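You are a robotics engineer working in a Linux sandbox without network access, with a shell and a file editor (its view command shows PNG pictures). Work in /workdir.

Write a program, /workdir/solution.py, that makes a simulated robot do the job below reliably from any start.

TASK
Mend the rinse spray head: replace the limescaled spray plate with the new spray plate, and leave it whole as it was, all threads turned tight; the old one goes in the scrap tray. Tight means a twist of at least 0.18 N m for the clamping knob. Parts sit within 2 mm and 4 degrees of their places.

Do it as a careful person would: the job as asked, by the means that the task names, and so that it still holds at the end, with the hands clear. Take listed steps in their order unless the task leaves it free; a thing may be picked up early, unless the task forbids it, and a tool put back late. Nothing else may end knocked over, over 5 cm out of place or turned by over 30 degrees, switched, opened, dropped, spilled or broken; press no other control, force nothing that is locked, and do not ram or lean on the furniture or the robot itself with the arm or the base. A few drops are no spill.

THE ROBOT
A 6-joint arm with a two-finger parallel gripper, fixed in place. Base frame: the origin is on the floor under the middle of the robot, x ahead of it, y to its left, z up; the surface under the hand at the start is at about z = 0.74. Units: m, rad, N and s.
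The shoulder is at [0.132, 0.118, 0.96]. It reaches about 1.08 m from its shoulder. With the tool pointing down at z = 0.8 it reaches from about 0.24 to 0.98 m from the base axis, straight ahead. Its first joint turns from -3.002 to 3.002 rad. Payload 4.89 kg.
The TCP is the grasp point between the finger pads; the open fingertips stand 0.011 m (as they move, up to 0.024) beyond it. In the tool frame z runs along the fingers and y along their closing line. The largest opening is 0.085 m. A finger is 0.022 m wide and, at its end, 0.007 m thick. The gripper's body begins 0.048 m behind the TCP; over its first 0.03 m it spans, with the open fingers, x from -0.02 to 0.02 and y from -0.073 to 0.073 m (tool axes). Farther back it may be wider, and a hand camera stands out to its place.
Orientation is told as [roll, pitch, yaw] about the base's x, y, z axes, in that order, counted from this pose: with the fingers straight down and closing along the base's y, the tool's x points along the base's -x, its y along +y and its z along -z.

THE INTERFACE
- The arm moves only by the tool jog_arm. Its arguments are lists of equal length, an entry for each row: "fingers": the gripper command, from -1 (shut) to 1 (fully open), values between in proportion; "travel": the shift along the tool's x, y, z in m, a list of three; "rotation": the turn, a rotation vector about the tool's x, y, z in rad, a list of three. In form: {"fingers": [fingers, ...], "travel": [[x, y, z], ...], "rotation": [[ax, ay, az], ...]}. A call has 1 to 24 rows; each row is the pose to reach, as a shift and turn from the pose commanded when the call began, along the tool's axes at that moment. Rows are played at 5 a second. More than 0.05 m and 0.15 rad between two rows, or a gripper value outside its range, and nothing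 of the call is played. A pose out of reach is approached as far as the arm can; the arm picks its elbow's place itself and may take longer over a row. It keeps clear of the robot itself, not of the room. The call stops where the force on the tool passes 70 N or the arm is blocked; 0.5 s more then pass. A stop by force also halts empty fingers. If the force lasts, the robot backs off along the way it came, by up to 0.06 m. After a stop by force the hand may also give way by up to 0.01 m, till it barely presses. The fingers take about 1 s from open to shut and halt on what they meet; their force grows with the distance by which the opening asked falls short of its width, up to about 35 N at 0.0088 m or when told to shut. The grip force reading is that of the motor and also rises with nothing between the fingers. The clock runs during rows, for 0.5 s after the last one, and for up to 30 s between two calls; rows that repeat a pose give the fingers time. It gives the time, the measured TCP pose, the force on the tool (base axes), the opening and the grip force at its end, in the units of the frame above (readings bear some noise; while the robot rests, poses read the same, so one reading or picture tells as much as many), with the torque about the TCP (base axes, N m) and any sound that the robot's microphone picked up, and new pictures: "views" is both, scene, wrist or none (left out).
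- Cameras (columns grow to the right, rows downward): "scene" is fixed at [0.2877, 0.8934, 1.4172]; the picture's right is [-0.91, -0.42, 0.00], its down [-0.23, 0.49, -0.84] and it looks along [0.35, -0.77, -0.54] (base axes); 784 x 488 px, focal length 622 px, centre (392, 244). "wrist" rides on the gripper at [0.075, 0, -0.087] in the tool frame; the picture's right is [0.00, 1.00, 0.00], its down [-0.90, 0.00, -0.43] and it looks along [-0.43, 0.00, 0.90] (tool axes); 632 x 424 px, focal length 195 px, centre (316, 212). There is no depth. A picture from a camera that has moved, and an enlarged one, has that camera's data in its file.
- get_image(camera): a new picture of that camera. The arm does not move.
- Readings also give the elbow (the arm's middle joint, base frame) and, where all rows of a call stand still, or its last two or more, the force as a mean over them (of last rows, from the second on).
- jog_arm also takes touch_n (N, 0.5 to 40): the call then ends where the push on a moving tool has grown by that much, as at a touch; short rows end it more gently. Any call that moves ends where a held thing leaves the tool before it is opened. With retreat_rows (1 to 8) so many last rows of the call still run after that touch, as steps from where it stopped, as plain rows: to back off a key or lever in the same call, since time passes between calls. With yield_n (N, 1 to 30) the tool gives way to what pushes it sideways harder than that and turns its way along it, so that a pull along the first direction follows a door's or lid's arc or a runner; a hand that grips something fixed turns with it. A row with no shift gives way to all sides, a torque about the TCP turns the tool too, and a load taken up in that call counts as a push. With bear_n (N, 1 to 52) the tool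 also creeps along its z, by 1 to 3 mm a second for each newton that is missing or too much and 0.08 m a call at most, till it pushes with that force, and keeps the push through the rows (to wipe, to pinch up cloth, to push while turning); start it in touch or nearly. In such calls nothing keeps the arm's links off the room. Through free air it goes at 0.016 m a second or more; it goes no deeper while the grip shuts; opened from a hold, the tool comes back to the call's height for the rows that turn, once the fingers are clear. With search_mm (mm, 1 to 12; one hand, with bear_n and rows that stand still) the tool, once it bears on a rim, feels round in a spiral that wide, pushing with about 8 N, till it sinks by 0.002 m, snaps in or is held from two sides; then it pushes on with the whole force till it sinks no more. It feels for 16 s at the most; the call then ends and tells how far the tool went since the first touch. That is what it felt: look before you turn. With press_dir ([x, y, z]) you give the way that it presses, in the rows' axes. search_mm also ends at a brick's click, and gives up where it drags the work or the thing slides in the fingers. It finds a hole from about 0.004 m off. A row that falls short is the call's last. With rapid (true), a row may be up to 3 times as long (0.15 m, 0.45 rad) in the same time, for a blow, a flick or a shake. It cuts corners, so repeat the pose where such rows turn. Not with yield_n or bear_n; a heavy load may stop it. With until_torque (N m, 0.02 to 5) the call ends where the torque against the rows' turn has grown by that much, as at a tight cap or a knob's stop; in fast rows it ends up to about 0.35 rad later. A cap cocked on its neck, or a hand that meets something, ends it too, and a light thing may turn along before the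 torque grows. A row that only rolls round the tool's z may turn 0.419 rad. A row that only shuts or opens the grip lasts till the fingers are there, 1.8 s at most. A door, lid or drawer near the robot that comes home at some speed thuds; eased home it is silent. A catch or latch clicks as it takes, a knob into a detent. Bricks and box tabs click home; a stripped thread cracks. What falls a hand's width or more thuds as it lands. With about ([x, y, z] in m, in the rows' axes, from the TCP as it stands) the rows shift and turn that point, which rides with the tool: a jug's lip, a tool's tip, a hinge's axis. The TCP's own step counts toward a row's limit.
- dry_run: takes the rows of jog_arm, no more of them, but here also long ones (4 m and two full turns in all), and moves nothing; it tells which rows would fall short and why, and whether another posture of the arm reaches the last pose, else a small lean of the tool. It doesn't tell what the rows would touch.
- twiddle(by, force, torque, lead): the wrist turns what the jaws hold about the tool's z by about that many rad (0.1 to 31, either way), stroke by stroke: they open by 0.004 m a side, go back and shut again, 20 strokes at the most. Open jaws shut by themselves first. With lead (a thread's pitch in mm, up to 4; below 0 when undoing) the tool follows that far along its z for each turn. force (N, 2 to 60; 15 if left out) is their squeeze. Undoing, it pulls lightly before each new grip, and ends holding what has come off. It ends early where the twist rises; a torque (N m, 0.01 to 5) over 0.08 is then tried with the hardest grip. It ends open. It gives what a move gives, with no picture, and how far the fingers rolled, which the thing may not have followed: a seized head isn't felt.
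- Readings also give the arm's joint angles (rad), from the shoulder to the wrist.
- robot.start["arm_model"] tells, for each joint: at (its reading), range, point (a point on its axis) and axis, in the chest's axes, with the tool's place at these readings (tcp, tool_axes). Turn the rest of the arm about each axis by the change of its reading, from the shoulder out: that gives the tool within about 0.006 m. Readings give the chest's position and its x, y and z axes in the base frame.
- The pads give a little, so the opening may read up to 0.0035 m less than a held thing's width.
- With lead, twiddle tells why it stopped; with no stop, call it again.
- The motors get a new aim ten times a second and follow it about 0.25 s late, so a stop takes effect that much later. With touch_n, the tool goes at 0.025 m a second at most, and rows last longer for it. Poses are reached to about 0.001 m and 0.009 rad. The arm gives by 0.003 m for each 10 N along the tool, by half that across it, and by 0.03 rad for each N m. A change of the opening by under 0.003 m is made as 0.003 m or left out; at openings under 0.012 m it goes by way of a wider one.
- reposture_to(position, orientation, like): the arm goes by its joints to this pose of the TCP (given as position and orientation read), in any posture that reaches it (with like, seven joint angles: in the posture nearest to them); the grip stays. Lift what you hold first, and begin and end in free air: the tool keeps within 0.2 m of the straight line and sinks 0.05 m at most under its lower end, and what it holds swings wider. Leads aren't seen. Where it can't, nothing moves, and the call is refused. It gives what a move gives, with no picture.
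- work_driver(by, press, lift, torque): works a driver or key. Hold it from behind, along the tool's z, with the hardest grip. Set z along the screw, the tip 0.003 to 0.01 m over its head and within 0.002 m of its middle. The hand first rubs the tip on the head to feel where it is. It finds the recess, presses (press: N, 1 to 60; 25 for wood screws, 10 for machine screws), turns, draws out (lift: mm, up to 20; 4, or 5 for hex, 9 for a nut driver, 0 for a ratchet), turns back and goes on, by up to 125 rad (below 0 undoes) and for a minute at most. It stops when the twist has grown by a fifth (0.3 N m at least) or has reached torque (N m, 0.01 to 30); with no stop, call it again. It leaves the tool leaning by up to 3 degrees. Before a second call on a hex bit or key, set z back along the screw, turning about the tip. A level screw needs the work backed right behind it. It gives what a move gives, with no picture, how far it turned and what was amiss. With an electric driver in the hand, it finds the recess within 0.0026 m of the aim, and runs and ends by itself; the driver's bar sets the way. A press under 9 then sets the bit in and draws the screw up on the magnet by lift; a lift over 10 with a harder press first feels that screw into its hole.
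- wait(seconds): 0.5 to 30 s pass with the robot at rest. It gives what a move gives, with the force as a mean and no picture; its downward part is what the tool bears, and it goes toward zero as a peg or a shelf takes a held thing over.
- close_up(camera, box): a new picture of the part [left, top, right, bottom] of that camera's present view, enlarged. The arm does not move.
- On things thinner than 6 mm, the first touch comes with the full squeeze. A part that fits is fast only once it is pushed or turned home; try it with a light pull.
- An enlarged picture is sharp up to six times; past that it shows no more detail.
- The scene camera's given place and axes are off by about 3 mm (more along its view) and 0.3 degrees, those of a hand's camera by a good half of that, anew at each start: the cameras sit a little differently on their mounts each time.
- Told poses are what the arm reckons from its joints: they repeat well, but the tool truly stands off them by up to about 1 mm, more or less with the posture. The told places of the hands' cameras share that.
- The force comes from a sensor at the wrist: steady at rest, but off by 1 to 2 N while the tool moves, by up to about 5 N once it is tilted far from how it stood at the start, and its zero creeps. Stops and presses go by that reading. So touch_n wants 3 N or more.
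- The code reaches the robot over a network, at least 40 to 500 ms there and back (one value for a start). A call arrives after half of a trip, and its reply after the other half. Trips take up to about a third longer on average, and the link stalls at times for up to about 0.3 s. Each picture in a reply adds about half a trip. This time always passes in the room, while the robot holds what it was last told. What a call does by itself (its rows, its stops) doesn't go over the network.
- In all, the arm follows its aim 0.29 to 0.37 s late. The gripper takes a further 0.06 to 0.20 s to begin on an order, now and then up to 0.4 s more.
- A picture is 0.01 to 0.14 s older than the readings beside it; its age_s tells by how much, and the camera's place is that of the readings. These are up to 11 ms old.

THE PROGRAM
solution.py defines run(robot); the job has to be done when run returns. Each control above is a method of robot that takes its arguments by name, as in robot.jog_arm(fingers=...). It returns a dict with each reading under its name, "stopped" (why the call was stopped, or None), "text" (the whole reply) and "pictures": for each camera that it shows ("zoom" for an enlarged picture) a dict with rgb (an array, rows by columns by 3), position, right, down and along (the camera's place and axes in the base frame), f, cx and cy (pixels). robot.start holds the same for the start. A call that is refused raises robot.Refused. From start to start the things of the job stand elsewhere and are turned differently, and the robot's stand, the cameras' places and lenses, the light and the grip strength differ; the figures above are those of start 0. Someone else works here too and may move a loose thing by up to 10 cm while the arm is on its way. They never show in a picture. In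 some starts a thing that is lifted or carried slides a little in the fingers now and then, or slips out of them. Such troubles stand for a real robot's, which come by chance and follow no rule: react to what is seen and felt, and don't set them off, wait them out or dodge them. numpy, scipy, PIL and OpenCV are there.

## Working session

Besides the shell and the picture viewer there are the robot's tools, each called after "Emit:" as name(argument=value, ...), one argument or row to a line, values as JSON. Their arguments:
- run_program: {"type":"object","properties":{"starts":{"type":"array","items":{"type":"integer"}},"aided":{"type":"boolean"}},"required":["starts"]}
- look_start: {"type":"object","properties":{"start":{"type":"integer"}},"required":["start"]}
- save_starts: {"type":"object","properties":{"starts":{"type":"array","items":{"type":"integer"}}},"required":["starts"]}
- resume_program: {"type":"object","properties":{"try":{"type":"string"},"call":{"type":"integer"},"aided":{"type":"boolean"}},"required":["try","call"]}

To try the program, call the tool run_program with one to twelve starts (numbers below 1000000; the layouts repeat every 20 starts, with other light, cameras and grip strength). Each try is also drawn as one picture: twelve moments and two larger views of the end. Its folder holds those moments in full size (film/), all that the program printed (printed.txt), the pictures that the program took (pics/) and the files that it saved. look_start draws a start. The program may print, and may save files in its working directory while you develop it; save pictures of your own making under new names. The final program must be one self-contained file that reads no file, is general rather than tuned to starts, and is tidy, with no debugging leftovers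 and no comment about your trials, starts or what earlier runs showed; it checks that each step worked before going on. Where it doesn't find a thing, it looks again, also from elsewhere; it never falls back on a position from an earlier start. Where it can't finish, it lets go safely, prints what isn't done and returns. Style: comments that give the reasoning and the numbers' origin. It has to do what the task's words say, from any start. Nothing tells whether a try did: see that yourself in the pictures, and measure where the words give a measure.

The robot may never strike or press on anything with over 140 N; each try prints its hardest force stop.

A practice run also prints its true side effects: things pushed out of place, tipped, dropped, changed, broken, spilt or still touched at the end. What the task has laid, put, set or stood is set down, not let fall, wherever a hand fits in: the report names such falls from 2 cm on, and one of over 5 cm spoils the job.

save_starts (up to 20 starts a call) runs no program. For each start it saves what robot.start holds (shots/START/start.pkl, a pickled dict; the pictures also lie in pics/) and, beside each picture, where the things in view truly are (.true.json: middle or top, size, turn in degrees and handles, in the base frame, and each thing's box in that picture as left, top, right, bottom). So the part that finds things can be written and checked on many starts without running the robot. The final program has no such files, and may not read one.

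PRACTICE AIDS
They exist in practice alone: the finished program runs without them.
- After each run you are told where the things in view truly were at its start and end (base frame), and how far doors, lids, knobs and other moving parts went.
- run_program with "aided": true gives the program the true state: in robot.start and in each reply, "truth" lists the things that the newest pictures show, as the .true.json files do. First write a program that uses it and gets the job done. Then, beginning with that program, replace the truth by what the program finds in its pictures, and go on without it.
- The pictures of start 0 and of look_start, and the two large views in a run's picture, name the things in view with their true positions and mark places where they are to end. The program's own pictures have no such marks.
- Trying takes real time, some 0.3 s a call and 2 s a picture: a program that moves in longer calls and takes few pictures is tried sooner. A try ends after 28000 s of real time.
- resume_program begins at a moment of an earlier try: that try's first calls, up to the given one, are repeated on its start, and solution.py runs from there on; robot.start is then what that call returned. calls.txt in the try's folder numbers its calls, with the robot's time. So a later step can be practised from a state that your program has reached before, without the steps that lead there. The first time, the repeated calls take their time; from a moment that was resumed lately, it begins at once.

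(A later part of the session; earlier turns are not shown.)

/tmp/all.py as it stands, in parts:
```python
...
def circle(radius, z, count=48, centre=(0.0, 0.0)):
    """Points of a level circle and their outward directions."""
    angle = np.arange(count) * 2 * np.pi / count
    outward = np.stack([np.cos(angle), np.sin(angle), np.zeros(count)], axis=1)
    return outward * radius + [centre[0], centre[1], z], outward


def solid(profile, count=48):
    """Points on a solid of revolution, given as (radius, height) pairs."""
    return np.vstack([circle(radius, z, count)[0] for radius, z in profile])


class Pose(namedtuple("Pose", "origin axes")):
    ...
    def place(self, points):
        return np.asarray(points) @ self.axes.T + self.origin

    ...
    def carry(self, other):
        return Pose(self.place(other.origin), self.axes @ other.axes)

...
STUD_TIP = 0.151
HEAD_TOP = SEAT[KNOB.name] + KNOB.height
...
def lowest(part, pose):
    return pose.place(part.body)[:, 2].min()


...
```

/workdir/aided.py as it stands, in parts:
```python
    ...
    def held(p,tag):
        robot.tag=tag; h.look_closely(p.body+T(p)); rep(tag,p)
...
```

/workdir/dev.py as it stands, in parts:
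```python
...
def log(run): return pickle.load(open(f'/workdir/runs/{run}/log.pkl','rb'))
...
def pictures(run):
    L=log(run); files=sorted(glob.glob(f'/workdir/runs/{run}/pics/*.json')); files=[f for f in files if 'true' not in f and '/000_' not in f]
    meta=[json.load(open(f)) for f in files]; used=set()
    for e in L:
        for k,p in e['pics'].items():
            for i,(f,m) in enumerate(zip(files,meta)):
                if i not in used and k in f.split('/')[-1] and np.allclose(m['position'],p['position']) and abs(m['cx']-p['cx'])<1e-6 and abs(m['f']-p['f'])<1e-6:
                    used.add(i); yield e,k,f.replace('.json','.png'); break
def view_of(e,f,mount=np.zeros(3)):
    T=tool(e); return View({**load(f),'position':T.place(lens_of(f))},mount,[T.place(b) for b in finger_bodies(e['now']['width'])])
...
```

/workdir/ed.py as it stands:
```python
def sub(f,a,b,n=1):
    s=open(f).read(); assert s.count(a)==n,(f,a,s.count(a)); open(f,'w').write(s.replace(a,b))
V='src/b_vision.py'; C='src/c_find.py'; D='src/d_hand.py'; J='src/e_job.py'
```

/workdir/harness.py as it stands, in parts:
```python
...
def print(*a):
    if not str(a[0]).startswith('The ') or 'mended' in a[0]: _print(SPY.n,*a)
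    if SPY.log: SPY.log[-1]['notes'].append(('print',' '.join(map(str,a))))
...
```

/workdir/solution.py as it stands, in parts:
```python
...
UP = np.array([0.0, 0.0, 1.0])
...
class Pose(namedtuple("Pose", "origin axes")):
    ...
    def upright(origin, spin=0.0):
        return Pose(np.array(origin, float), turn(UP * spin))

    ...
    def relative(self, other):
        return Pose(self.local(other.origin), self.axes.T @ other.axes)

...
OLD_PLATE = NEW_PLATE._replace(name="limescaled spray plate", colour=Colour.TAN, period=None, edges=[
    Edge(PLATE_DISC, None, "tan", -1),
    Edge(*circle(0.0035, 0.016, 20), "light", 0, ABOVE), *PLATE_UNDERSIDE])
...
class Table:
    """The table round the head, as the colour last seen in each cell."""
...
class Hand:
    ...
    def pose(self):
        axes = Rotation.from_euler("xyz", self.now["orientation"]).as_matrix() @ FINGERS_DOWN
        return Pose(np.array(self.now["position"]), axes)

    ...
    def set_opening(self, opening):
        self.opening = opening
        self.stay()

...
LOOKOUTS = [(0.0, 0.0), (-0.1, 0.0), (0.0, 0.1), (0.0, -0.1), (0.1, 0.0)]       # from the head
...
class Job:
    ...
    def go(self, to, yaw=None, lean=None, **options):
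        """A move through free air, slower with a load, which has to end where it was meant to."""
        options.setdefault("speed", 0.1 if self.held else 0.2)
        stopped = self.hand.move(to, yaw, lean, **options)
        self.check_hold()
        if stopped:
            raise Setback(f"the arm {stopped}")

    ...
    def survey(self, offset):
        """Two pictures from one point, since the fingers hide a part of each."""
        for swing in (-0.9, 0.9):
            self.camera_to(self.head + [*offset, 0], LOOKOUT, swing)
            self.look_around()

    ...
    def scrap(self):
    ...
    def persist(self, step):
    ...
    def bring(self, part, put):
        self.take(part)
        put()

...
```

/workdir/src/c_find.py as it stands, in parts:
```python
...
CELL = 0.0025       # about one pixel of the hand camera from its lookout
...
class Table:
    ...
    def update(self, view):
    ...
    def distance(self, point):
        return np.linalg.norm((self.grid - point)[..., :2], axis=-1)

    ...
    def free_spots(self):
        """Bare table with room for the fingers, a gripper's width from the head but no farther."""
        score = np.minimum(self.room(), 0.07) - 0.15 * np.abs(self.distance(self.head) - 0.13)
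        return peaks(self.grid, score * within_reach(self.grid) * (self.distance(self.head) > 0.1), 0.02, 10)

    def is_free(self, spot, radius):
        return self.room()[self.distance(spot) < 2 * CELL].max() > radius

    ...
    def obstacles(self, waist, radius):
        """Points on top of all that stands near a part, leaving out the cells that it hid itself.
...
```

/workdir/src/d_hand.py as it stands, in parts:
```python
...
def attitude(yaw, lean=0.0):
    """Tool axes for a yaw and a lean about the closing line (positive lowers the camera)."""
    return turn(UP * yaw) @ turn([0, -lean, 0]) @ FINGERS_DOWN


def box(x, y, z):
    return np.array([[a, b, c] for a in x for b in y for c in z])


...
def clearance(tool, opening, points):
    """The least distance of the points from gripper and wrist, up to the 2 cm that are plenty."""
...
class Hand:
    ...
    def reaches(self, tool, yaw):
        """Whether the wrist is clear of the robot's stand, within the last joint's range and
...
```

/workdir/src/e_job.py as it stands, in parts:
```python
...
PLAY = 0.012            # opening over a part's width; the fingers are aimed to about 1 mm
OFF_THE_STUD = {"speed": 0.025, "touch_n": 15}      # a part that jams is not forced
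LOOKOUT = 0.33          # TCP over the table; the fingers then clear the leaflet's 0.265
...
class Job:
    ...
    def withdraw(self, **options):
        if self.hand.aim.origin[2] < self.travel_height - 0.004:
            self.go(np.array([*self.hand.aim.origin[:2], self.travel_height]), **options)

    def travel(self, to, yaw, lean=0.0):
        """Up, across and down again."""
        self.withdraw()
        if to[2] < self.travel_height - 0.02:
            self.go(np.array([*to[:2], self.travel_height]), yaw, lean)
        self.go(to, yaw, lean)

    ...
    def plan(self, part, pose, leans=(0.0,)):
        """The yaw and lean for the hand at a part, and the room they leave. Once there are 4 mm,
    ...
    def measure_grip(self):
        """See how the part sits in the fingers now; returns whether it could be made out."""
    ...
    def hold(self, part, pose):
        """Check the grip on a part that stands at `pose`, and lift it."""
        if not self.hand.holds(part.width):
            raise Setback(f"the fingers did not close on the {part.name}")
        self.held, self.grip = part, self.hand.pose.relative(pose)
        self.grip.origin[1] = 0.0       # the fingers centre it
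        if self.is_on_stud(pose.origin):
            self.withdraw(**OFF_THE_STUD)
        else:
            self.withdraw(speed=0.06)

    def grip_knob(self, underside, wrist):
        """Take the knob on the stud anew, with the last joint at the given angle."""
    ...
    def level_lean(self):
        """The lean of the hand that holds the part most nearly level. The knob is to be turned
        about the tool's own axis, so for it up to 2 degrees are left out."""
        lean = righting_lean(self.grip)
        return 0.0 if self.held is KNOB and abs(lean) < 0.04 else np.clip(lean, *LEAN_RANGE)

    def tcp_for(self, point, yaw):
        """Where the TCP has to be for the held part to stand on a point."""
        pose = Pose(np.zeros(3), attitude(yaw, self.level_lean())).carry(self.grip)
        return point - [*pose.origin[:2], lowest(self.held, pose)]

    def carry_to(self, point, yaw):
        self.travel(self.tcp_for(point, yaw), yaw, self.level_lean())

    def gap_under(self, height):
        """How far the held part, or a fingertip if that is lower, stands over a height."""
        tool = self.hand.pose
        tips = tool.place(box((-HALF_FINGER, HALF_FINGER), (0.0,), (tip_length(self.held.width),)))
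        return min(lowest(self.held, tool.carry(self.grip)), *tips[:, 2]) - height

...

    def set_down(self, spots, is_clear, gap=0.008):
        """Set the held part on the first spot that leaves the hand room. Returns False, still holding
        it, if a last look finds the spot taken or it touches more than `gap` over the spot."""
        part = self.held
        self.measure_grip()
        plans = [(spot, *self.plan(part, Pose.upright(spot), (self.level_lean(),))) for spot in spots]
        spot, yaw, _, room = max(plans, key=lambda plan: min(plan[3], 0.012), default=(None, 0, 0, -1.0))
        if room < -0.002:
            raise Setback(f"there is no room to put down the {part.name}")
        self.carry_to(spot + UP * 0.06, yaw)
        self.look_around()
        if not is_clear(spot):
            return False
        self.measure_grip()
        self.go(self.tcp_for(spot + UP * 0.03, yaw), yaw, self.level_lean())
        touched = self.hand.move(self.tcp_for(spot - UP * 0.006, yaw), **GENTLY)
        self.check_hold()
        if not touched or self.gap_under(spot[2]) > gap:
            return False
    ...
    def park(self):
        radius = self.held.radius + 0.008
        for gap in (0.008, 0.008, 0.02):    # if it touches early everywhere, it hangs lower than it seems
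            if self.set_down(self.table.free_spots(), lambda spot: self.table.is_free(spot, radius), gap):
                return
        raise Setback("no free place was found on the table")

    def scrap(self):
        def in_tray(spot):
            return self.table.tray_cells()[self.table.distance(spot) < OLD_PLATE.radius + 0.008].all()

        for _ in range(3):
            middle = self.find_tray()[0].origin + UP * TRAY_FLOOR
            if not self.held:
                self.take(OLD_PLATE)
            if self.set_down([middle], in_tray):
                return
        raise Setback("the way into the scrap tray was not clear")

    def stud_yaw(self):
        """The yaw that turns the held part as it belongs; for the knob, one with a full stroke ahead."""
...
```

```bash
cd /workdir && python rep.py e 026_start100 026_start102 021_start100 011_start114| grep -E "limesc|start|new s" | cut -c1-200 | head -30; cat runs/027_start145/calls.txt | sed -n '110,116p' | cut -c1-200
cat > exp11.py <<'E'

LIMIT=160
def _run(spy):
    r=spy.get_image(camera='wrist'); spy.start={**spy.start,'pictures':r['pictures']}
    job=Job(spy); h=job.hand; job.head=np.array([0.5945,0.155,0.7396]); job.table=Table(job.head); h.opening=0.005
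    job.held=OLD_PLATE; job.grip=h.pose.relative(Pose.upright(h.pose.origin-UP*0.030))
    job.go(np.array([0.715,0.137,job.travel_height])); job.held=None; h.set_opening(0.04)
    job.survey(LOOKOUTS[0]); print('landed',spy.truth[OLD_PLATE.name]['centre'],spy.truth[OLD_PLATE.name].get('tilt'))
    if MODE=='park': job.bring(OLD_PLATE,job.park)
    job.scrap()
    if MODE=='twice': job.scrap()
    print('end',spy.truth[OLD_PLATE.name]['centre'])
MODE='once'
E
cat src/*.py harness.py exp11.py > solution.py
```

```text
026_start100
125 jog_arm grasp/travel t=225.9 limescaled [0.595, 0.435, 0.748]->[0.549, 0.445, 0.748] rel [ 74.   0. 184.]->[61. 23. 48.] tilt 0->0 w=0.03 
126 close_up grasp/measure t=225.9 limescaled [0.549, 0.445, 0.748]->[0.534, 0.449, 0.748] rel [61. 23. 48.]->[73. 31. 42.] tilt 0->0 w=0.03 
127 close_up grasp/measure t=225.9 limescaled [0.534, 0.449, 0.748]->[0.519, 0.452, 0.748] rel [73. 31. 42.]->[85. 38. 37.] tilt 0->0 w=0.03 
128 close_up grasp/measure t=225.9 limescaled [0.519, 0.452, 0.748]->[0.513, 0.453, 0.748] rel [85. 38. 37.]->[90. 41. 35.] tilt 0->0 w=0.03 
148 jog_arm scrap/set_down/carry_to/travel t=259.4 limescaled [0.512, 0.453, 0.922]->[0.785, 0.312, 0.752] rel [ 1. -0. 24.]->[-64. -11. 194.] tilt 0->0 w=0.0045 stopped in row 14: the held thing left
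208 jog_arm bring:new s/park/set_down/carry_to/travel t=363.6 new spray  [0.511, 0.361, 0.922]->[0.544, 0.387, 0.748] rel [ 0. -0. 24.]->[ 32. -13. 198.] tilt 0->0 w=0.0053 stopped in row 5: the held 
247 jog_arm  t=428.7 new spray  [0.646, 0.425, 1.014]->[0.484, 0.378, 1.045] rel [ 6. -1. 25.]->[ 6.  0. 25.] tilt 0->111 w=0.0165 
249 jog_arm  t=432.8 new spray  [0.484, 0.378, 0.935]->[0.508, 0.378, 0.748] rel [ 6. -1. 25.]->[-181.   21.   39.] tilt 111->0 w=0.0853 
026_start102
132 jog_arm  t=234.0 limescaled [0.496, 0.185, 1.014]->[0.431, 0.279, 1.045] rel [ 5. -0. 26.]->[ 5.  0. 25.] tilt 0->112 w=0.0163 
134 jog_arm  t=238.0 limescaled [0.43, 0.28, 0.934]->[0.452, 0.413, 0.748] rel [ 5.  0. 25.]->[-178.   -7.  163.] tilt 112->180 w=0.0847 
157 jog_arm release t=281.9 limescaled [0.604, 0.436, 0.783]->[0.604, 0.436, 0.752] rel [ 1. -0. 17.]->[ 1. -0. 48.] tilt 180->180 w=0.0612 
177 jog_arm scrap/take/pick/park/set_down/carry_to/travel t=320.3 limescaled [0.604, 0.436, 0.928]->[0.423, 0.304, 0.937] rel [ 5.  0. 18.]->[ 5.  0. 19.] tilt 180->103 w=0.0485 
185 jog_arm scrap/take/pick/park/set_down/release t=334.2 limescaled [0.404, 0.306, 0.763]->[0.421, 0.305, 0.748] rel [ 7.  1. 18.]->[ 8.  0. 40.] tilt 103->180 w=0.0612 
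200 jog_arm scrap/take/pick/park/set_down/carry_to/travel t=364.3 limescaled [0.42, 0.305, 0.927]->[0.449, 0.238, 0.928] rel [ 7. -1. 19.]->[ 6. -1. 19.] tilt 180->135 w=0.0485 
201 jog_arm scrap/take/pick/park/set_down/carry_to/travel t=367.8 limescaled [0.449, 0.238, 0.928]->[0.499, 0.193, 0.938] rel [ 6. -1. 19.]->[ 7.  0. 18.] tilt 135->94 w=0.0485 
207 jog_arm scrap/take/pick/park/set_down t=379.1 limescaled [0.499, 0.193, 0.764]->[0.49, 0.176, 0.764] rel [ 7.  0. 18.]->[ 9.  1. 16.] tilt 95->87 w=0.0473 
209 jog_arm scrap/take/pick/park/set_down/release t=381.6 limescaled [0.488, 0.175, 0.764]->[0.5, 0.201, 0.748] rel [ 9.  0. 16.]->[17. -2. 48.] tilt 88->180 w=0.0612 
231 jog_arm scrap/take/pick/park/set_down/carry_to/travel t=426.1 limescaled [0.501, 0.201, 0.928]->[0.448, 0.248, 0.928] rel [ 6. -1. 19.]->[ 7. -0. 19.] tilt 180->135 w=0.0487 
232 jog_arm scrap/take/pick/park/set_down/carry_to/travel t=429.2 limescaled [0.448, 0.248, 0.928]->[0.423, 0.305, 0.937] rel [ 7. -0. 19.]->[ 6.  1. 19.] tilt 135->94 w=0.0487 
238 jog_arm scrap/take/pick/park/set_down t=440.4 limescaled [0.423, 0.304, 0.764]->[0.403, 0.307, 0.763] rel [ 7.  0. 19.]->[11. -0. 11.] tilt 94->47 w=0.0485 
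240 jog_arm scrap/take/pick/park/set_down/release t=442.7 limescaled [0.401, 0.307, 0.764]->[0.397, 0.308, 0.748] rel [12.  0. 11.]->[-2. -1. 20.] tilt 48->0 w=0.0612 
300 jog_arm  t=540.8 new spray  [0.415, 0.305, 1.014]->[0.441, 0.381, 1.023] rel [ 6. -1. 26.]->[ 6.  0. 25.] tilt 0->58 w=0.018 
301 jog_arm  t=543.8 new spray  [0.441, 0.381, 1.023]->[0.501, 0.449, 1.045] rel [ 6.  0. 25.]->[ 6.  1. 24.] tilt 58->111 w=0.018 
303 jog_arm  t=547.8 new spray  [0.502, 0.45, 0.935]->[0.548, 0.432, 0.748] rel [ 5.  1. 25.]->[-182.   48.   27.] tilt 111->0 w=0.0852 
021_start100
111 jog_arm park/set_down/carry_to/travel t=208.0 limescaled [0.595, 0.305, 0.927]->[0.547, 0.393, 0.749] rel [ 7. -0. 18.]->[ 59.  42. 190.] tilt 0->175 w=0.036 stopped in row 5: the held thing left 
112 jog_arm recover t=209.6 limescaled [0.547, 0.393, 0.749]->[0.547, 0.394, 0.748] rel [ 59.  42. 190.]->[ 59.  43. 191.] tilt 175->180 w=0.0512 
128 jog_arm park/set_down/carry_to/travel t=237.0 limescaled [0.547, 0.394, 0.925]->[0.647, 0.425, 0.925] rel [-4.  0. 21.]->[-5. -0. 20.] tilt 178->173 w=0.0473 
110 226.4 s jog_arm
111 229.9 s jog_arm
112 230.2 s close_up
113 232.8 s jog_arm
114 234.5 s jog_arm
115 235.6 s jog_arm
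116 237.1 s jog_arm
```

Emit:
resume_program(
  try="027_start145",
  call=112,
  aided=true,
)

```text
start 145: the program crashed; ended at 233 s after 2 calls; force stops 0; side effects: spray plate old was dropped, not set down; picture: runs/028_start145/film.png
truly, at the start (base frame, m): new spray plate middle [0.545, 0.059, 0.748], turned -174.0 degrees; spray guard middle [0.595, 0.155, 0.866], turned -90.0 degrees; clamping knob middle [0.595, 0.155, 0.887], turned -90.0 degrees; limescaled spray plate middle [0.595, 0.155, 0.863], turned -90.0 degrees; scrap tray top [0.728, 0.135, 0.744], turned -68.0 degrees; scrap tray middle [0.728, 0.135, 0.752], turned -68.0 degrees
truly, at the end (base frame, m): new spray plate middle [0.545, 0.059, 0.748], turned -174.0 degrees; spray guard middle [0.544, 0.276, 0.753], turned -83.0 degrees; clamping knob middle [0.475, 0.204, 0.748], turned -159.0 degrees; limescaled spray plate middle [0.695, 0.142, 0.752], turned -97.0 degrees; scrap tray top [0.728, 0.135, 0.744], turned -68.0 degrees; scrap tray middle [0.728, 0.135, 0.752], turned -68.0 degrees; spray head leaflet middle [0.943, 0.159, 0.873], turned -90.0 degrees; pan support middle [0.745, -0.27, 0.771], turned -110.0 degrees
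Traceback (most recent call last):
  File "solution.py", line 1399, in run
    try: _run(spy)
         ~~~~^^^^^
  File "solution.py", line 1418, in _run
    job.go(np.array([0.715,0.137,job.travel_height])); job.held=None; h.set_opening(0.04)
    ~~~~~~^^^^^^^^^^^^^^^^^^^^^^^^^^^^^^^^^^^^^^^^^^^
  File "solution.py", line 779, in go
    self.check_hold()
    ~~~~~~~~~~~~~~~^^
  File "solution.py", line 787, in check_hold
    raise Setback(f"the {part.name} has slipped out of the fingers")
<run_path>.Setback: the limescaled spray plate has slipped out of the fingers
```

```bash
cd /workdir && cat > exp11.py <<'E'

LIMIT=160
def _run(spy):
    r=spy.get_image(camera='wrist'); spy.start={**spy.start,'pictures':r['pictures']}
    job=Job(spy); h=job.hand; job.head=np.array([0.5945,0.155,0.7396]); job.table=Table(job.head); h.opening=0.04
    job.survey(LOOKOUTS[0]); print('landed',spy.truth[OLD_PLATE.name]['centre'],spy.truth[OLD_PLATE.name].get('tilt'))
    if MODE=='park': job.persist(lambda: job.bring(OLD_PLATE,job.park))
    job.persist(job.scrap)
    if MODE=='twice': job.persist(job.scrap)
    print('end',spy.truth[OLD_PLATE.name]['centre'])
MODE='twice'
E
cat src/*.py harness.py exp11.py > solution.py
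```

```text
(no output)
```

Emit:
resume_program(
  try="027_start145",
  call=115,
  aided=true,
)

```text
start 145: the program ran to its end; ended at 324 s after 55 calls; force stops 0; side effects: spray plate old was dropped, not set down; picture: runs/029_start145/film.png
truly, at the start (base frame, m): new spray plate middle [0.545, 0.059, 0.748], turned -174.0 degrees; spray guard middle [0.595, 0.155, 0.866], turned -90.0 degrees; clamping knob middle [0.595, 0.155, 0.887], turned -90.0 degrees; limescaled spray plate middle [0.595, 0.155, 0.863], turned -90.0 degrees; scrap tray top [0.728, 0.135, 0.744], turned -68.0 degrees; scrap tray middle [0.728, 0.135, 0.752], turned -68.0 degrees
truly, at the end (base frame, m): new spray plate middle [0.545, 0.059, 0.748], turned -174.0 degrees; spray guard middle [0.544, 0.276, 0.753], turned -83.0 degrees; clamping knob middle [0.475, 0.204, 0.748], turned -159.0 degrees; limescaled spray plate middle [0.729, 0.137, 0.752], turned -88.0 degrees; scrap tray top [0.728, 0.136, 0.744], turned -68.0 degrees; scrap tray middle [0.728, 0.136, 0.752], turned -68.0 degrees; spray head leaflet middle [0.943, 0.159, 0.873], turned -90.0 degrees; pan support middle [0.745, -0.27, 0.771], turned -110.0 degrees
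5 landed [0.695, 0.138, 0.752] 0
55 end [0.729, 0.137, 0.752]
```

```bash
cd /workdir && sed -i "s/^MODE=.*/MODE='park'/" exp11.py && cat src/*.py harness.py exp11.py > solution.py
```

```text
(no output)
```

Emit:
resume_program(
  try="027_start145",
  call=115,
  aided=true,
)

```text
start 145: the program ran to its end; ended at 366 s after 72 calls; force stops 0; side effects: spray plate old was dropped, not set down; picture: runs/030_start145/film.png
truly, at the start (base frame, m): new spray plate middle [0.545, 0.059, 0.748], turned -174.0 degrees; spray guard middle [0.595, 0.155, 0.866], turned -90.0 degrees; clamping knob middle [0.595, 0.155, 0.887], turned -90.0 degrees; limescaled spray plate middle [0.595, 0.155, 0.863], turned -90.0 degrees; scrap tray top [0.728, 0.135, 0.744], turned -68.0 degrees; scrap tray middle [0.728, 0.135, 0.752], turned -68.0 degrees
truly, at the end (base frame, m): new spray plate middle [0.545, 0.059, 0.748], turned -174.0 degrees; spray guard middle [0.544, 0.276, 0.753], turned -83.0 degrees; clamping knob middle [0.475, 0.204, 0.748], turned -159.0 degrees; limescaled spray plate middle [0.729, 0.136, 0.752], turned 45.0 degrees; scrap tray top [0.728, 0.135, 0.744], turned -68.0 degrees; scrap tray middle [0.728, 0.135, 0.752], turned -68.0 degrees; spray head leaflet middle [0.943, 0.159, 0.873], turned -90.0 degrees; pan support middle [0.745, -0.27, 0.771], turned -110.0 degrees
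5 landed [0.695, 0.138, 0.752] 0
43 Setback: the limescaled spray plate has slipped out of the fingers.
72 end [0.729, 0.136, 0.752]
```

```bash
cd /workdir && cp -r src old/src_v3 && python - <<'E'
from ed import *
sub(J,'''OFF_THE_STUD = {''','''LOW = 0.036             # a load this high clears tray and parts by 1 cm, and can't fall the task's 5 cm
OFF_THE_STUD = {''')
sub(J,'''        else:
            self.withdraw(speed=0.06)
''','''        else:
            self.go(self.hand.aim.origin + UP * LOW, speed=0.06)
''')
sub(J,'''    def gap_under(self, height):''','''    def way_is_clear(self, start, first_yaw, end, yaw):
        """Whether the arm reaches all of a straight way, with hand and load 5 mm clear of everything."""
        points = self.table.obstacles(end, -np.inf)
        for share in np.linspace(0, 1, 12):
            turned = first_yaw + share * (yaw - first_yaw)
            tool = Pose(start + share * (end - start), attitude(turned, self.level_lean()))
            load = tool.carry(self.grip)
            beside = points[points[:, 2] > lowest(self.held, load) - 0.005] - load.origin
            room = min(clearance(tool, self.held.width, points), np.hypot(*beside.T[:2]).min() - self.held.radius)
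            if room < 0.005 or not self.hand.reaches(tool, turned):
                return False
        return True

    def carry_in_low(self, spot, yaw):
        """Bring the held part over the tray from the side, so that it can't drop into it from high up.
        It comes down over the nearest bare table that is wholly beside the tray and has a clear way."""
        here, end = self.hand.aim.origin, self.tcp_for(spot + UP * LOW, yaw)
        if here[2] > end[2] + 0.01 or not self.way_is_clear(here, self.hand.yaw, end, yaw):
            shifts = sorted(circle(0.12, 0.0, 24)[0], key=lambda shift: np.linalg.norm(end + shift - here))
            starts = (end + shift for shift in shifts if self.table.is_free(spot + shift, self.held.radius + 0.008)
                      and self.way_is_clear(end + shift, yaw, end, yaw))
            self.travel(next(starts, end), yaw, self.level_lean())
        self.go(end, yaw, self.level_lean())

    def gap_under(self, height):''')
sub(J,'''    def carry_to(self, point, yaw):
        self.travel(self.tcp_for(point, yaw), yaw, self.level_lean())

''','''    def carry_over(self, spot, yaw, height=0.06):
        """From 6 cm the camera sees most of the spot past the load."""
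        self.travel(self.tcp_for(spot + UP * height, yaw), yaw, self.level_lean())

''')
sub(J,'''    def set_down(self, spots, is_clear, gap=0.008):''','''    def set_down(self, spots, carry, is_clear, gap=0.008):''')
sub(J,'''        self.carry_to(spot + UP * 0.06, yaw)
''','''        carry(spot, yaw)
''')
sub(J,'''        radius = self.held.radius + 0.008
        for gap in (0.008, 0.008, 0.02):    # if it touches early everywhere, it hangs lower than it seems
            if self.set_down(self.table.free_spots(), lambda spot: self.table.is_free(spot, radius), gap):
''','''        def is_free(spot):
            return self.table.is_free(spot, self.held.radius + 0.008)

        for gap in (0.008, 0.008, 0.02):    # if it touches early everywhere, it hangs lower than it seems
            self.withdraw()
            if self.set_down(self.table.free_spots(), self.carry_over, is_free, gap):
''')
sub(J,'''self.set_down([middle], in_tray)''','''self.set_down([middle], self.carry_in_low, in_tray)''')
sub(J,'''        self.measure_grip()
        self.carry_to(self.head + UP * (HEAD_TOP + 0.01), self.stud_yaw())
''','''        self.withdraw()
        self.measure_grip()
        self.carry_over(self.head, self.stud_yaw(), STUD_TIP + 0.01)
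''')
sub(C,'''        return self.room()[self.distance(spot) < 2 * CELL].max() > radius''','''        return np.any(self.room()[self.distance(spot) < 2 * CELL] > radius)''')
E
grep -n "carry_to" src/*.py exp7.py
cat > t_way.py <<'E'
# offline: is there a low way in on each layout?
from dev import *
import os,types,sys
class R: pass
for r in sorted(os.listdir('runs')):
    if r[:3] not in('023','027'): continue
    L=log(r); P=[(e,k,f) for e,k,f in pictures(r) if k=='wrist']
    e0=next(e for e in L if e['tag'].endswith('scrap/set_down/measure_grip'))
    rob=R(); rob.start={**e0['now'],'pictures':{'wrist':load(P[0][2])},'chest position':[0,0,0.96],'arm_model':L[0]['arm_model']}
    job=Job(rob); c=L[20]['truth']['spray guard']['centre']; job.head=np.array([c[0],c[1],0.74]); job.table=Table(job.head)
    for e,k,f in P:
        if e['n']<e0['n'] and e['tag'].endswith('look_around'):
            v=view_of(e,f); v.hidden.append(job.head+solid([(0.03,0),(0.03,HEAD_TOP)]))
            if 0.01<e['now']['width']<0.061 and e['now']['grasp_force']>10: v.hidden.append(tool(e).place(box((-.034,.034),(-.034,.034),(0,.036))))
            job.table.update(v)
    job.held=OLD_PLATE; job.grip=job.hand.pose.relative(Pose.upright(job.hand.pose.origin-UP*0.031))
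    spot=np.array([*e0['truth']['scrap tray']['centre'][:2],0.744]) if 'centre' in e0['truth']['scrap tray'] else None
    yaw,_,room=job.plan(OLD_PLATE,Pose.upright(spot),(0.0,)); out=[]
    job.travel=lambda to,*a: out.append(to); job.go=lambda *a: None
    t=time.time(); job.carry_in_low(spot,yaw)
    w=out[0]; h=job.head; d=(w-h)[:2]; s=np.clip((spot-h)[:2]@d/(d@d),0,1)
    print(r,'room',round(room,3),'way-tray',np.linalg.norm((w-spot)[:2]).round(3),'way-head',np.linalg.norm(d).round(3),'high path-tray',np.linalg.norm(h[:2]+s*d-spot[:2]).round(3),'free',job.table.room()[job.table.distance(w)<CELL].max().round(3),round(time.time()-t,1))
E
timeout 550 python t_way.py
```

```text
023_start120 room 0.014 way-tray 0.12 way-head 0.118 high path-tray 0.117 free 0.045 0.5
023_start121 room 0.02 way-tray 0.12 way-head 0.105 high path-tray 0.12 free 0.045 0.4
023_start122 room 0.019 way-tray 0.12 way-head 0.129 high path-tray 0.117 free 0.058 0.5
023_start123 room 0.018 way-tray 0.12 way-head 0.128 high path-tray 0.108 free 0.046 0.5
023_start124 room 0.015 way-tray 0.12 way-head 0.149 high path-tray 0.099 free 0.036 0.6
023_start125 room 0.014 way-tray 0.12 way-head 0.14 high path-tray 0.106 free 0.068 0.7
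023_start126 room 0.017 way-tray 0.12 way-head 0.105 high path-tray 0.098 free 0.036 0.5
023_start127 room 0.017 way-tray 0.12 way-head 0.135 high path-tray 0.103 free 0.047 0.6
023_start128 room 0.016 way-tray 0.12 way-head 0.14 high path-tray 0.101 free 0.045 0.5
023_start129 room 0.017 way-tray 0.12 way-head 0.137 high path-tray 0.117 free 0.055 0.4
023_start134 room 0.012 way-tray 0.12 way-head 0.103 high path-tray 0.12 free 0.058 0.4
023_start135 room 0.013 way-tray 0.12 way-head 0.209 high path-tray 0.079 free 0.052 0.7
027_start130 room 0.019 way-tray 0.12 way-head 0.15 high path-tray 0.098 free 0.043 0.4
027_start131 room 0.014 way-tray 0.12 way-head 0.137 high path-tray 0.119 free 0.058 0.7
027_start132 room 0.013 way-tray 0.12 way-head 0.174 high path-tray 0.098 free 0.039 0.6
027_start133 room 0.014 way-tray 0.12 way-head 0.144 high path-tray 0.11 free 0.036 0.4
027_start136 room 0.018 way-tray 0.12 way-head 0.11 high path-tray 0.12 free 0.049 0.4
027_start137 room 0.017 way-tray 0.12 way-head 0.134 high path-tray 0.12 free 0.055 0.4
027_start138 room 0.015 way-tray 0.12 way-head 0.138 high path-tray 0.117 free 0.058 0.5
027_start139 room 0.019 way-tray 0.12 way-head 0.124 high path-tray 0.109 free 0.048 0.4
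027_start144 room 0.014 way-tray 0.12 way-head 0.149 high path-tray 0.099 free 0.034 0.6
027_start145 room 0.019 way-tray 0.12 way-head 0.144 high path-tray 0.104 free 0.043 0.7
027_start154 room 0.012 way-tray 0.12 way-head 0.103 high path-tray 0.12 free 0.058 0.4
027_start155 room 0.014 way-tray 0.12 way-head 0.161 high path-tray 0.103 free 0.032 0.5
```

```bash
cd /workdir; ls; wc -l src/*.py; cat src/a_head.py; cat src/d_hand.py
```

```text
aided.py
any.pkl
dev.py
ed.py
exp1.py
exp10.py
exp11.py
exp2.py
exp3.py
exp4.py
exp5.py
exp6.py
exp7.py
exp8.py
exp9.py
fal.py
geo.py
harness.py
lib0.py
mkset.py
mont.py
mounts.pkl
my
old
pics
pics.py
reg.py
reg2.py
rep.py
runs
set.pkl
shots
solution.py
src
start0
t1.py
t2.py
t3.py
t4.py
t5.py
t6.py
t_any.py
t_col.py
t_map.py
t_way.py
   27 src/a_head.py
  372 src/b_vision.py
  136 src/c_find.py
  202 src/d_hand.py
  649 src/e_job.py
 1386 total
"""Mend the rinse spray head: fit the new spray plate and scrap the limescaled one.

The head stands upright with a stud on its axis. Plate, guard and knob sit on
the stud in that order (steps 2 to 4 of the leaflet). The program takes off
knob and guard, parks them on the table, lays the old plate in the tray, and
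builds the head up again with the new plate.

Parts are found by colour in wide pictures and measured by fitting their edges
in close-ups. Each is looked at again before it is taken, in the fingers, and
after it is put down, since it may be moved, slide or fall at any time.

Lengths are in metres, angles in radians. A part's own frame has its origin in
the middle of its underside and z along its bore.
"""
from collections import namedtuple
from enum import IntEnum
from itertools import product

import cv2
import numpy as np
from scipy import ndimage
from scipy.optimize import least_squares
from scipy.spatial.transform import Rotation

UP = np.array([0.0, 0.0, 1.0])
NOMINAL_TABLE = 0.74        # from the task; only a first guess, the height is measured



# ---------------------------------------------------------------- the arm

FINGERS_DOWN = np.diag([-1.0, 1.0, -1.0])   # the tool's axes at orientation [0, 0, 0]
FULL_OPENING = 0.085
HALF_FINGER = 0.011     # a finger is 22 mm wide
WRIST_LIMIT = 2.8       # of the last joint's 3.05 rad, the rest is margin
OUT_OF_REACH = "fell short of its aim"      # the robot does not count that as a stop
LEAN_RANGE = (-0.8, 0.7)    # with the fingertips on the table, camera and body still clear it by 1 cm
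GENTLY = {"speed": 0.015, "touch_n": 4}     # short rows, and a stop just over the sensor's drift


def tip_length(opening):
    """How far the fingertips stand beyond the TCP. Each finger swings on a 57.5 mm link,
    which gives the stated 11 mm when open and 24 mm when shut."""
    return np.sqrt(0.0575 ** 2 - (opening / 2 - 0.0055) ** 2) - 0.033


def attitude(yaw, lean=0.0):
    """Tool axes for a yaw and a lean about the closing line (positive lowers the camera)."""
    return turn(UP * yaw) @ turn([0, -lean, 0]) @ FINGERS_DOWN


def box(x, y, z):
    return np.array([[a, b, c] for a in x for b in y for c in z])


def finger_bodies(opening):
    """Convex bodies round each finger's pad, back and links, in the tool's frame."""
    half, tip = opening / 2, tip_length(opening)
    for side in (-1, 1):
        yield box((-0.012, 0.012), (side * (half - 0.0012), side * (half + 0.008)), (tip - 0.04, tip + 0.0005))
        yield box((-0.009, 0.009), (side * half, side * (half + 0.016)), (tip - 0.04, tip - 0.002))
        yield np.vstack([box((-0.016, 0.016), (side * half, side * (half + 0.03)), (tip - 0.034,)),
                         box((-0.021, 0.021), (side * 0.005, side * 0.075), (-0.06,))])
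    yield np.vstack([box((-0.021, 0.021), (-0.04, 0.04), (-0.047,)), box((-0.04, 0.036), (-0.04, 0.04), (-0.07,))])


def clearance(tool, opening, points):
    """The least distance of the points from gripper and wrist, up to the 2 cm that are plenty."""
    half, tip = opening / 2, tip_length(opening)
    # Least x, greatest x, greatest |y| and greatest z of: pads, their backs, inner and outer links,
    # the round body (as two boxes), the camera, the box opposite it, and the wrist however turned.
    boxes = np.array([(-0.012, 0.012, half + 0.008, tip), (-0.009, 0.009, half + 0.016, tip - 0.002),
                      (-0.02, 0.02, half + 0.032, tip - 0.034), (-0.02, 0.02, 0.073, -0.04),
                      (-0.04, 0.04, 0.022, -0.07), (-0.032, 0.032, 0.035, -0.07),
                      (0.0, 0.10, 0.02, -0.07), (-0.062, 0.0, 0.025, -0.08), (-0.15, 0.15, 0.15, -0.22)])
    x, y, z = tool.local(points).T[..., None]
    gaps = np.array([np.maximum(boxes[:, 0] - x, x - boxes[:, 1]), np.abs(y) - boxes[:, 2], z - boxes[:, 3]])
    return np.min(np.linalg.norm(np.maximum(gaps, 0), axis=0) + np.minimum(gaps.max(axis=0), 0), initial=0.02)


def righting_lean(grip):
    """The lean of the hand at which a part, held at `grip`, has its bore pointing up."""
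    return np.arctan2(-grip.axes[0, 2], -grip.axes[2, 2])


class Hand:
    """The gripper and its camera, moved in the base frame.

    Rows count from the commanded pose, and the arm lands some 0.5 mm beside it, anew with
    each move. So moves start from `aim`, a running estimate of the commanded pose, while
    pictures and grips go by the measured `pose`."""

    def __init__(self, robot):
        self.robot = robot
        self.now = robot.start
        self.aim = self.pose
        self.opening = FULL_OPENING         # as commanded
        self.mount = np.zeros(3)            # correction of the hand camera
        self.lens = View(robot.start["pictures"]["wrist"])
        self.lens_on_tool = self.pose.relative(self.lens.told)
        self.shoulder = np.add(robot.start["chest position"], robot.start["arm_model"]["point"][0])

    @property
    def pose(self):
        axes = Rotation.from_euler("xyz", self.now["orientation"]).as_matrix() @ FINGERS_DOWN
        return Pose(np.array(self.now["position"]), axes)

    @property
    def height(self):
        return self.now["position"][2]

    @property
    def width(self):
        return self.now["width"]

    @property
    def twist(self):
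        """The torque against a clockwise turn."""
        return self.now["ft_torque"][2]

    @property
    def wrist(self):
        return self.now["joint angles"][-1]

    @property
    def yaw(self):
        """The tool's yaw, unwrapped so that a turn between two yaws stays in the joint's range."""
        rough = self.now["joint angles"][0] - self.wrist
        closing = self.aim.axes[:, 1]
        return rough + wrap(np.arctan2(-closing[0], closing[1]) - rough)

    @property
    def lean(self):
        along = turn(-UP * self.yaw) @ self.aim.axes[:, 2]
        return np.arctan2(along[0], -along[2])

    def holds(self, width):
        """Whether the fingers stand on a thing of that width. The pads give by up to 3.5 mm."""
        return abs(self.width - width) < 0.0045

    def mid_yaw(self, point):
        """The yaw that puts the last joint in mid-range over a point. It equals the first
        joint's angle: the point's bearing, less what the wrist's 134 mm side offset takes."""
        x, y, _ = point - self.shoulder
        return np.arctan2(y, x) - np.arcsin(min(1.0, 0.134 / np.hypot(x, y)))

    def reaches(self, tool, yaw):
        """Whether the wrist is clear of the robot's stand, within the last joint's range and
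        within the arm's length. By the arm's model, the last two axes meet 0.242 behind the TCP,
        a link of 0.1 leads there from the forearm, and upper arm and forearm add up to 0.817."""
        wrist = tool.place([0, 0, -0.242])
        mid = self.mid_yaw(wrist)
        across = turn(UP * mid)[:, 1]
        link = np.cross(tool.axes[:, 2], across)
        span = np.cross(wrist - 0.1 * link / np.linalg.norm(link) - self.shoulder, across)
        return (np.linalg.norm((wrist - self.shoulder)[:2]) > 0.28 and abs(yaw - mid) < 2.7
                and np.linalg.norm(span) < 0.81)

    def jog(self, travel, rotation, trust=0.0, **options):
        """Play rows; returns why the arm stopped short, or None. `trust` is the share by
        which the estimate of the commanded pose is drawn to the reading."""
        fingers = 2 * self.opening / FULL_OPENING - 1
        self.now = self.robot.jog_arm(fingers=[fingers] * len(travel), travel=np.asarray(travel).tolist(),
                                      rotation=np.asarray(rotation).tolist(), **options)
        end = self.aim.carry(Pose(travel[-1], turn(rotation[-1])))
        off = end.relative(self.pose)
        askew = Rotation.from_matrix(off.axes).as_rotvec()
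        stopped = self.now["stopped"]
        # Poses are reached to 1 mm and 0.009 rad, so this much off means that the arm could not.
        if "bear_n" not in options and (np.linalg.norm(off.origin) > 0.005 or np.linalg.norm(askew) > 0.08):
            stopped = stopped or OUT_OF_REACH
        if stopped or "bear_n" in options:
            trust = 1.0
        self.aim = end.carry(Pose(off.origin * trust, turn(askew * trust)))
        return stopped

    def move(self, to, yaw=None, lean=None, speed=0.2, **options):
        """Go straight to a pose; returns why the arm stopped short, or None."""
        yaw0, lean0, start = self.yaw, self.lean, self.aim
        swing = 0.0 if yaw is None else yaw - yaw0
        dip = 0.0 if lean is None else lean - lean0
        askew = Rotation.from_matrix(attitude(yaw0, lean0).T @ start.axes).as_rotvec()
        # A row lasts 0.2 s and may turn 0.15 rad.
        rows = int(max(1, np.ceil(np.linalg.norm(to - start.origin) / (speed * 0.2)),
                       np.ceil((np.hypot(swing, dip) + np.linalg.norm(askew)) / 0.135)))
        # 22 rows at most keep a call's turn under half a circle, where rotation vectors flip.
        for shares in np.array_split(np.arange(1, rows + 1) / rows, np.ceil(rows / 22)):
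            axes = [attitude(yaw0 + s * swing, lean0 + s * dip) @ turn(askew * (1 - s)) for s in shares]
            stopped = self.jog(self.aim.local(start.origin + np.outer(shares, to - start.origin)),
                               Rotation.from_matrix(self.aim.axes.T @ np.array(axes)).as_rotvec(), 0.2, **options)
            if stopped:
                return stopped
        return None

    def move_to_height(self, height, **options):
        return self.move(np.array([*self.aim.origin[:2], height]), **options)

    def roll(self, angle, step=0.41, **options):
        """Turn about the tool's z; positive is clockwise from above, which tightens."""
        rows = int(np.clip(np.ceil(abs(angle) / step), 1, 24))
        return self.jog(np.zeros((rows, 3)), np.outer(np.arange(1, rows + 1) / rows, UP * angle), **options)

    def stay(self, rows=2, **options):
        return self.jog(np.zeros((rows, 3)), np.zeros((rows, 3)), **options)

    def set_opening(self, opening):
        self.opening = opening
        self.stay()

    def view(self, picture):
        """The camera's told place wanders by a millimetre against the TCP's as the wrist turns.
        It is the fingers that are to be aimed, so the place is reckoned from the TCP."""
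        pose = self.pose
        return View({**picture, "position": pose.place(self.lens_on_tool.origin)}, self.mount,
                    [pose.place(body) for body in finger_bodies(self.width)])

    def look(self):
        return self.view(self.robot.get_image(camera="wrist")["pictures"]["wrist"])

    def look_closely(self, points, margin=0.008):
        """A close-up that takes in the points and a margin round them."""
        self.lens.camera = self.pose.carry(self.lens_on_tool)
        pixels, size = self.lens.project(points), self.lens.size
        low, high = pixels.min(axis=0), pixels.max(axis=0)
        needed = high - low + 2 * margin * self.lens.pixels_per_metre(np.mean(points, axis=0))
        extent = size * np.clip(np.max(needed / size), 1 / 6, 1)    # sharp up to six times
        corner = np.clip((low + high - extent) / 2, 0, size - extent)
        frame = [int(value) for value in (*corner, *(corner + extent))]
        return self.view(self.robot.close_up(camera="wrist", box=frame)["pictures"]["zoom"])
```

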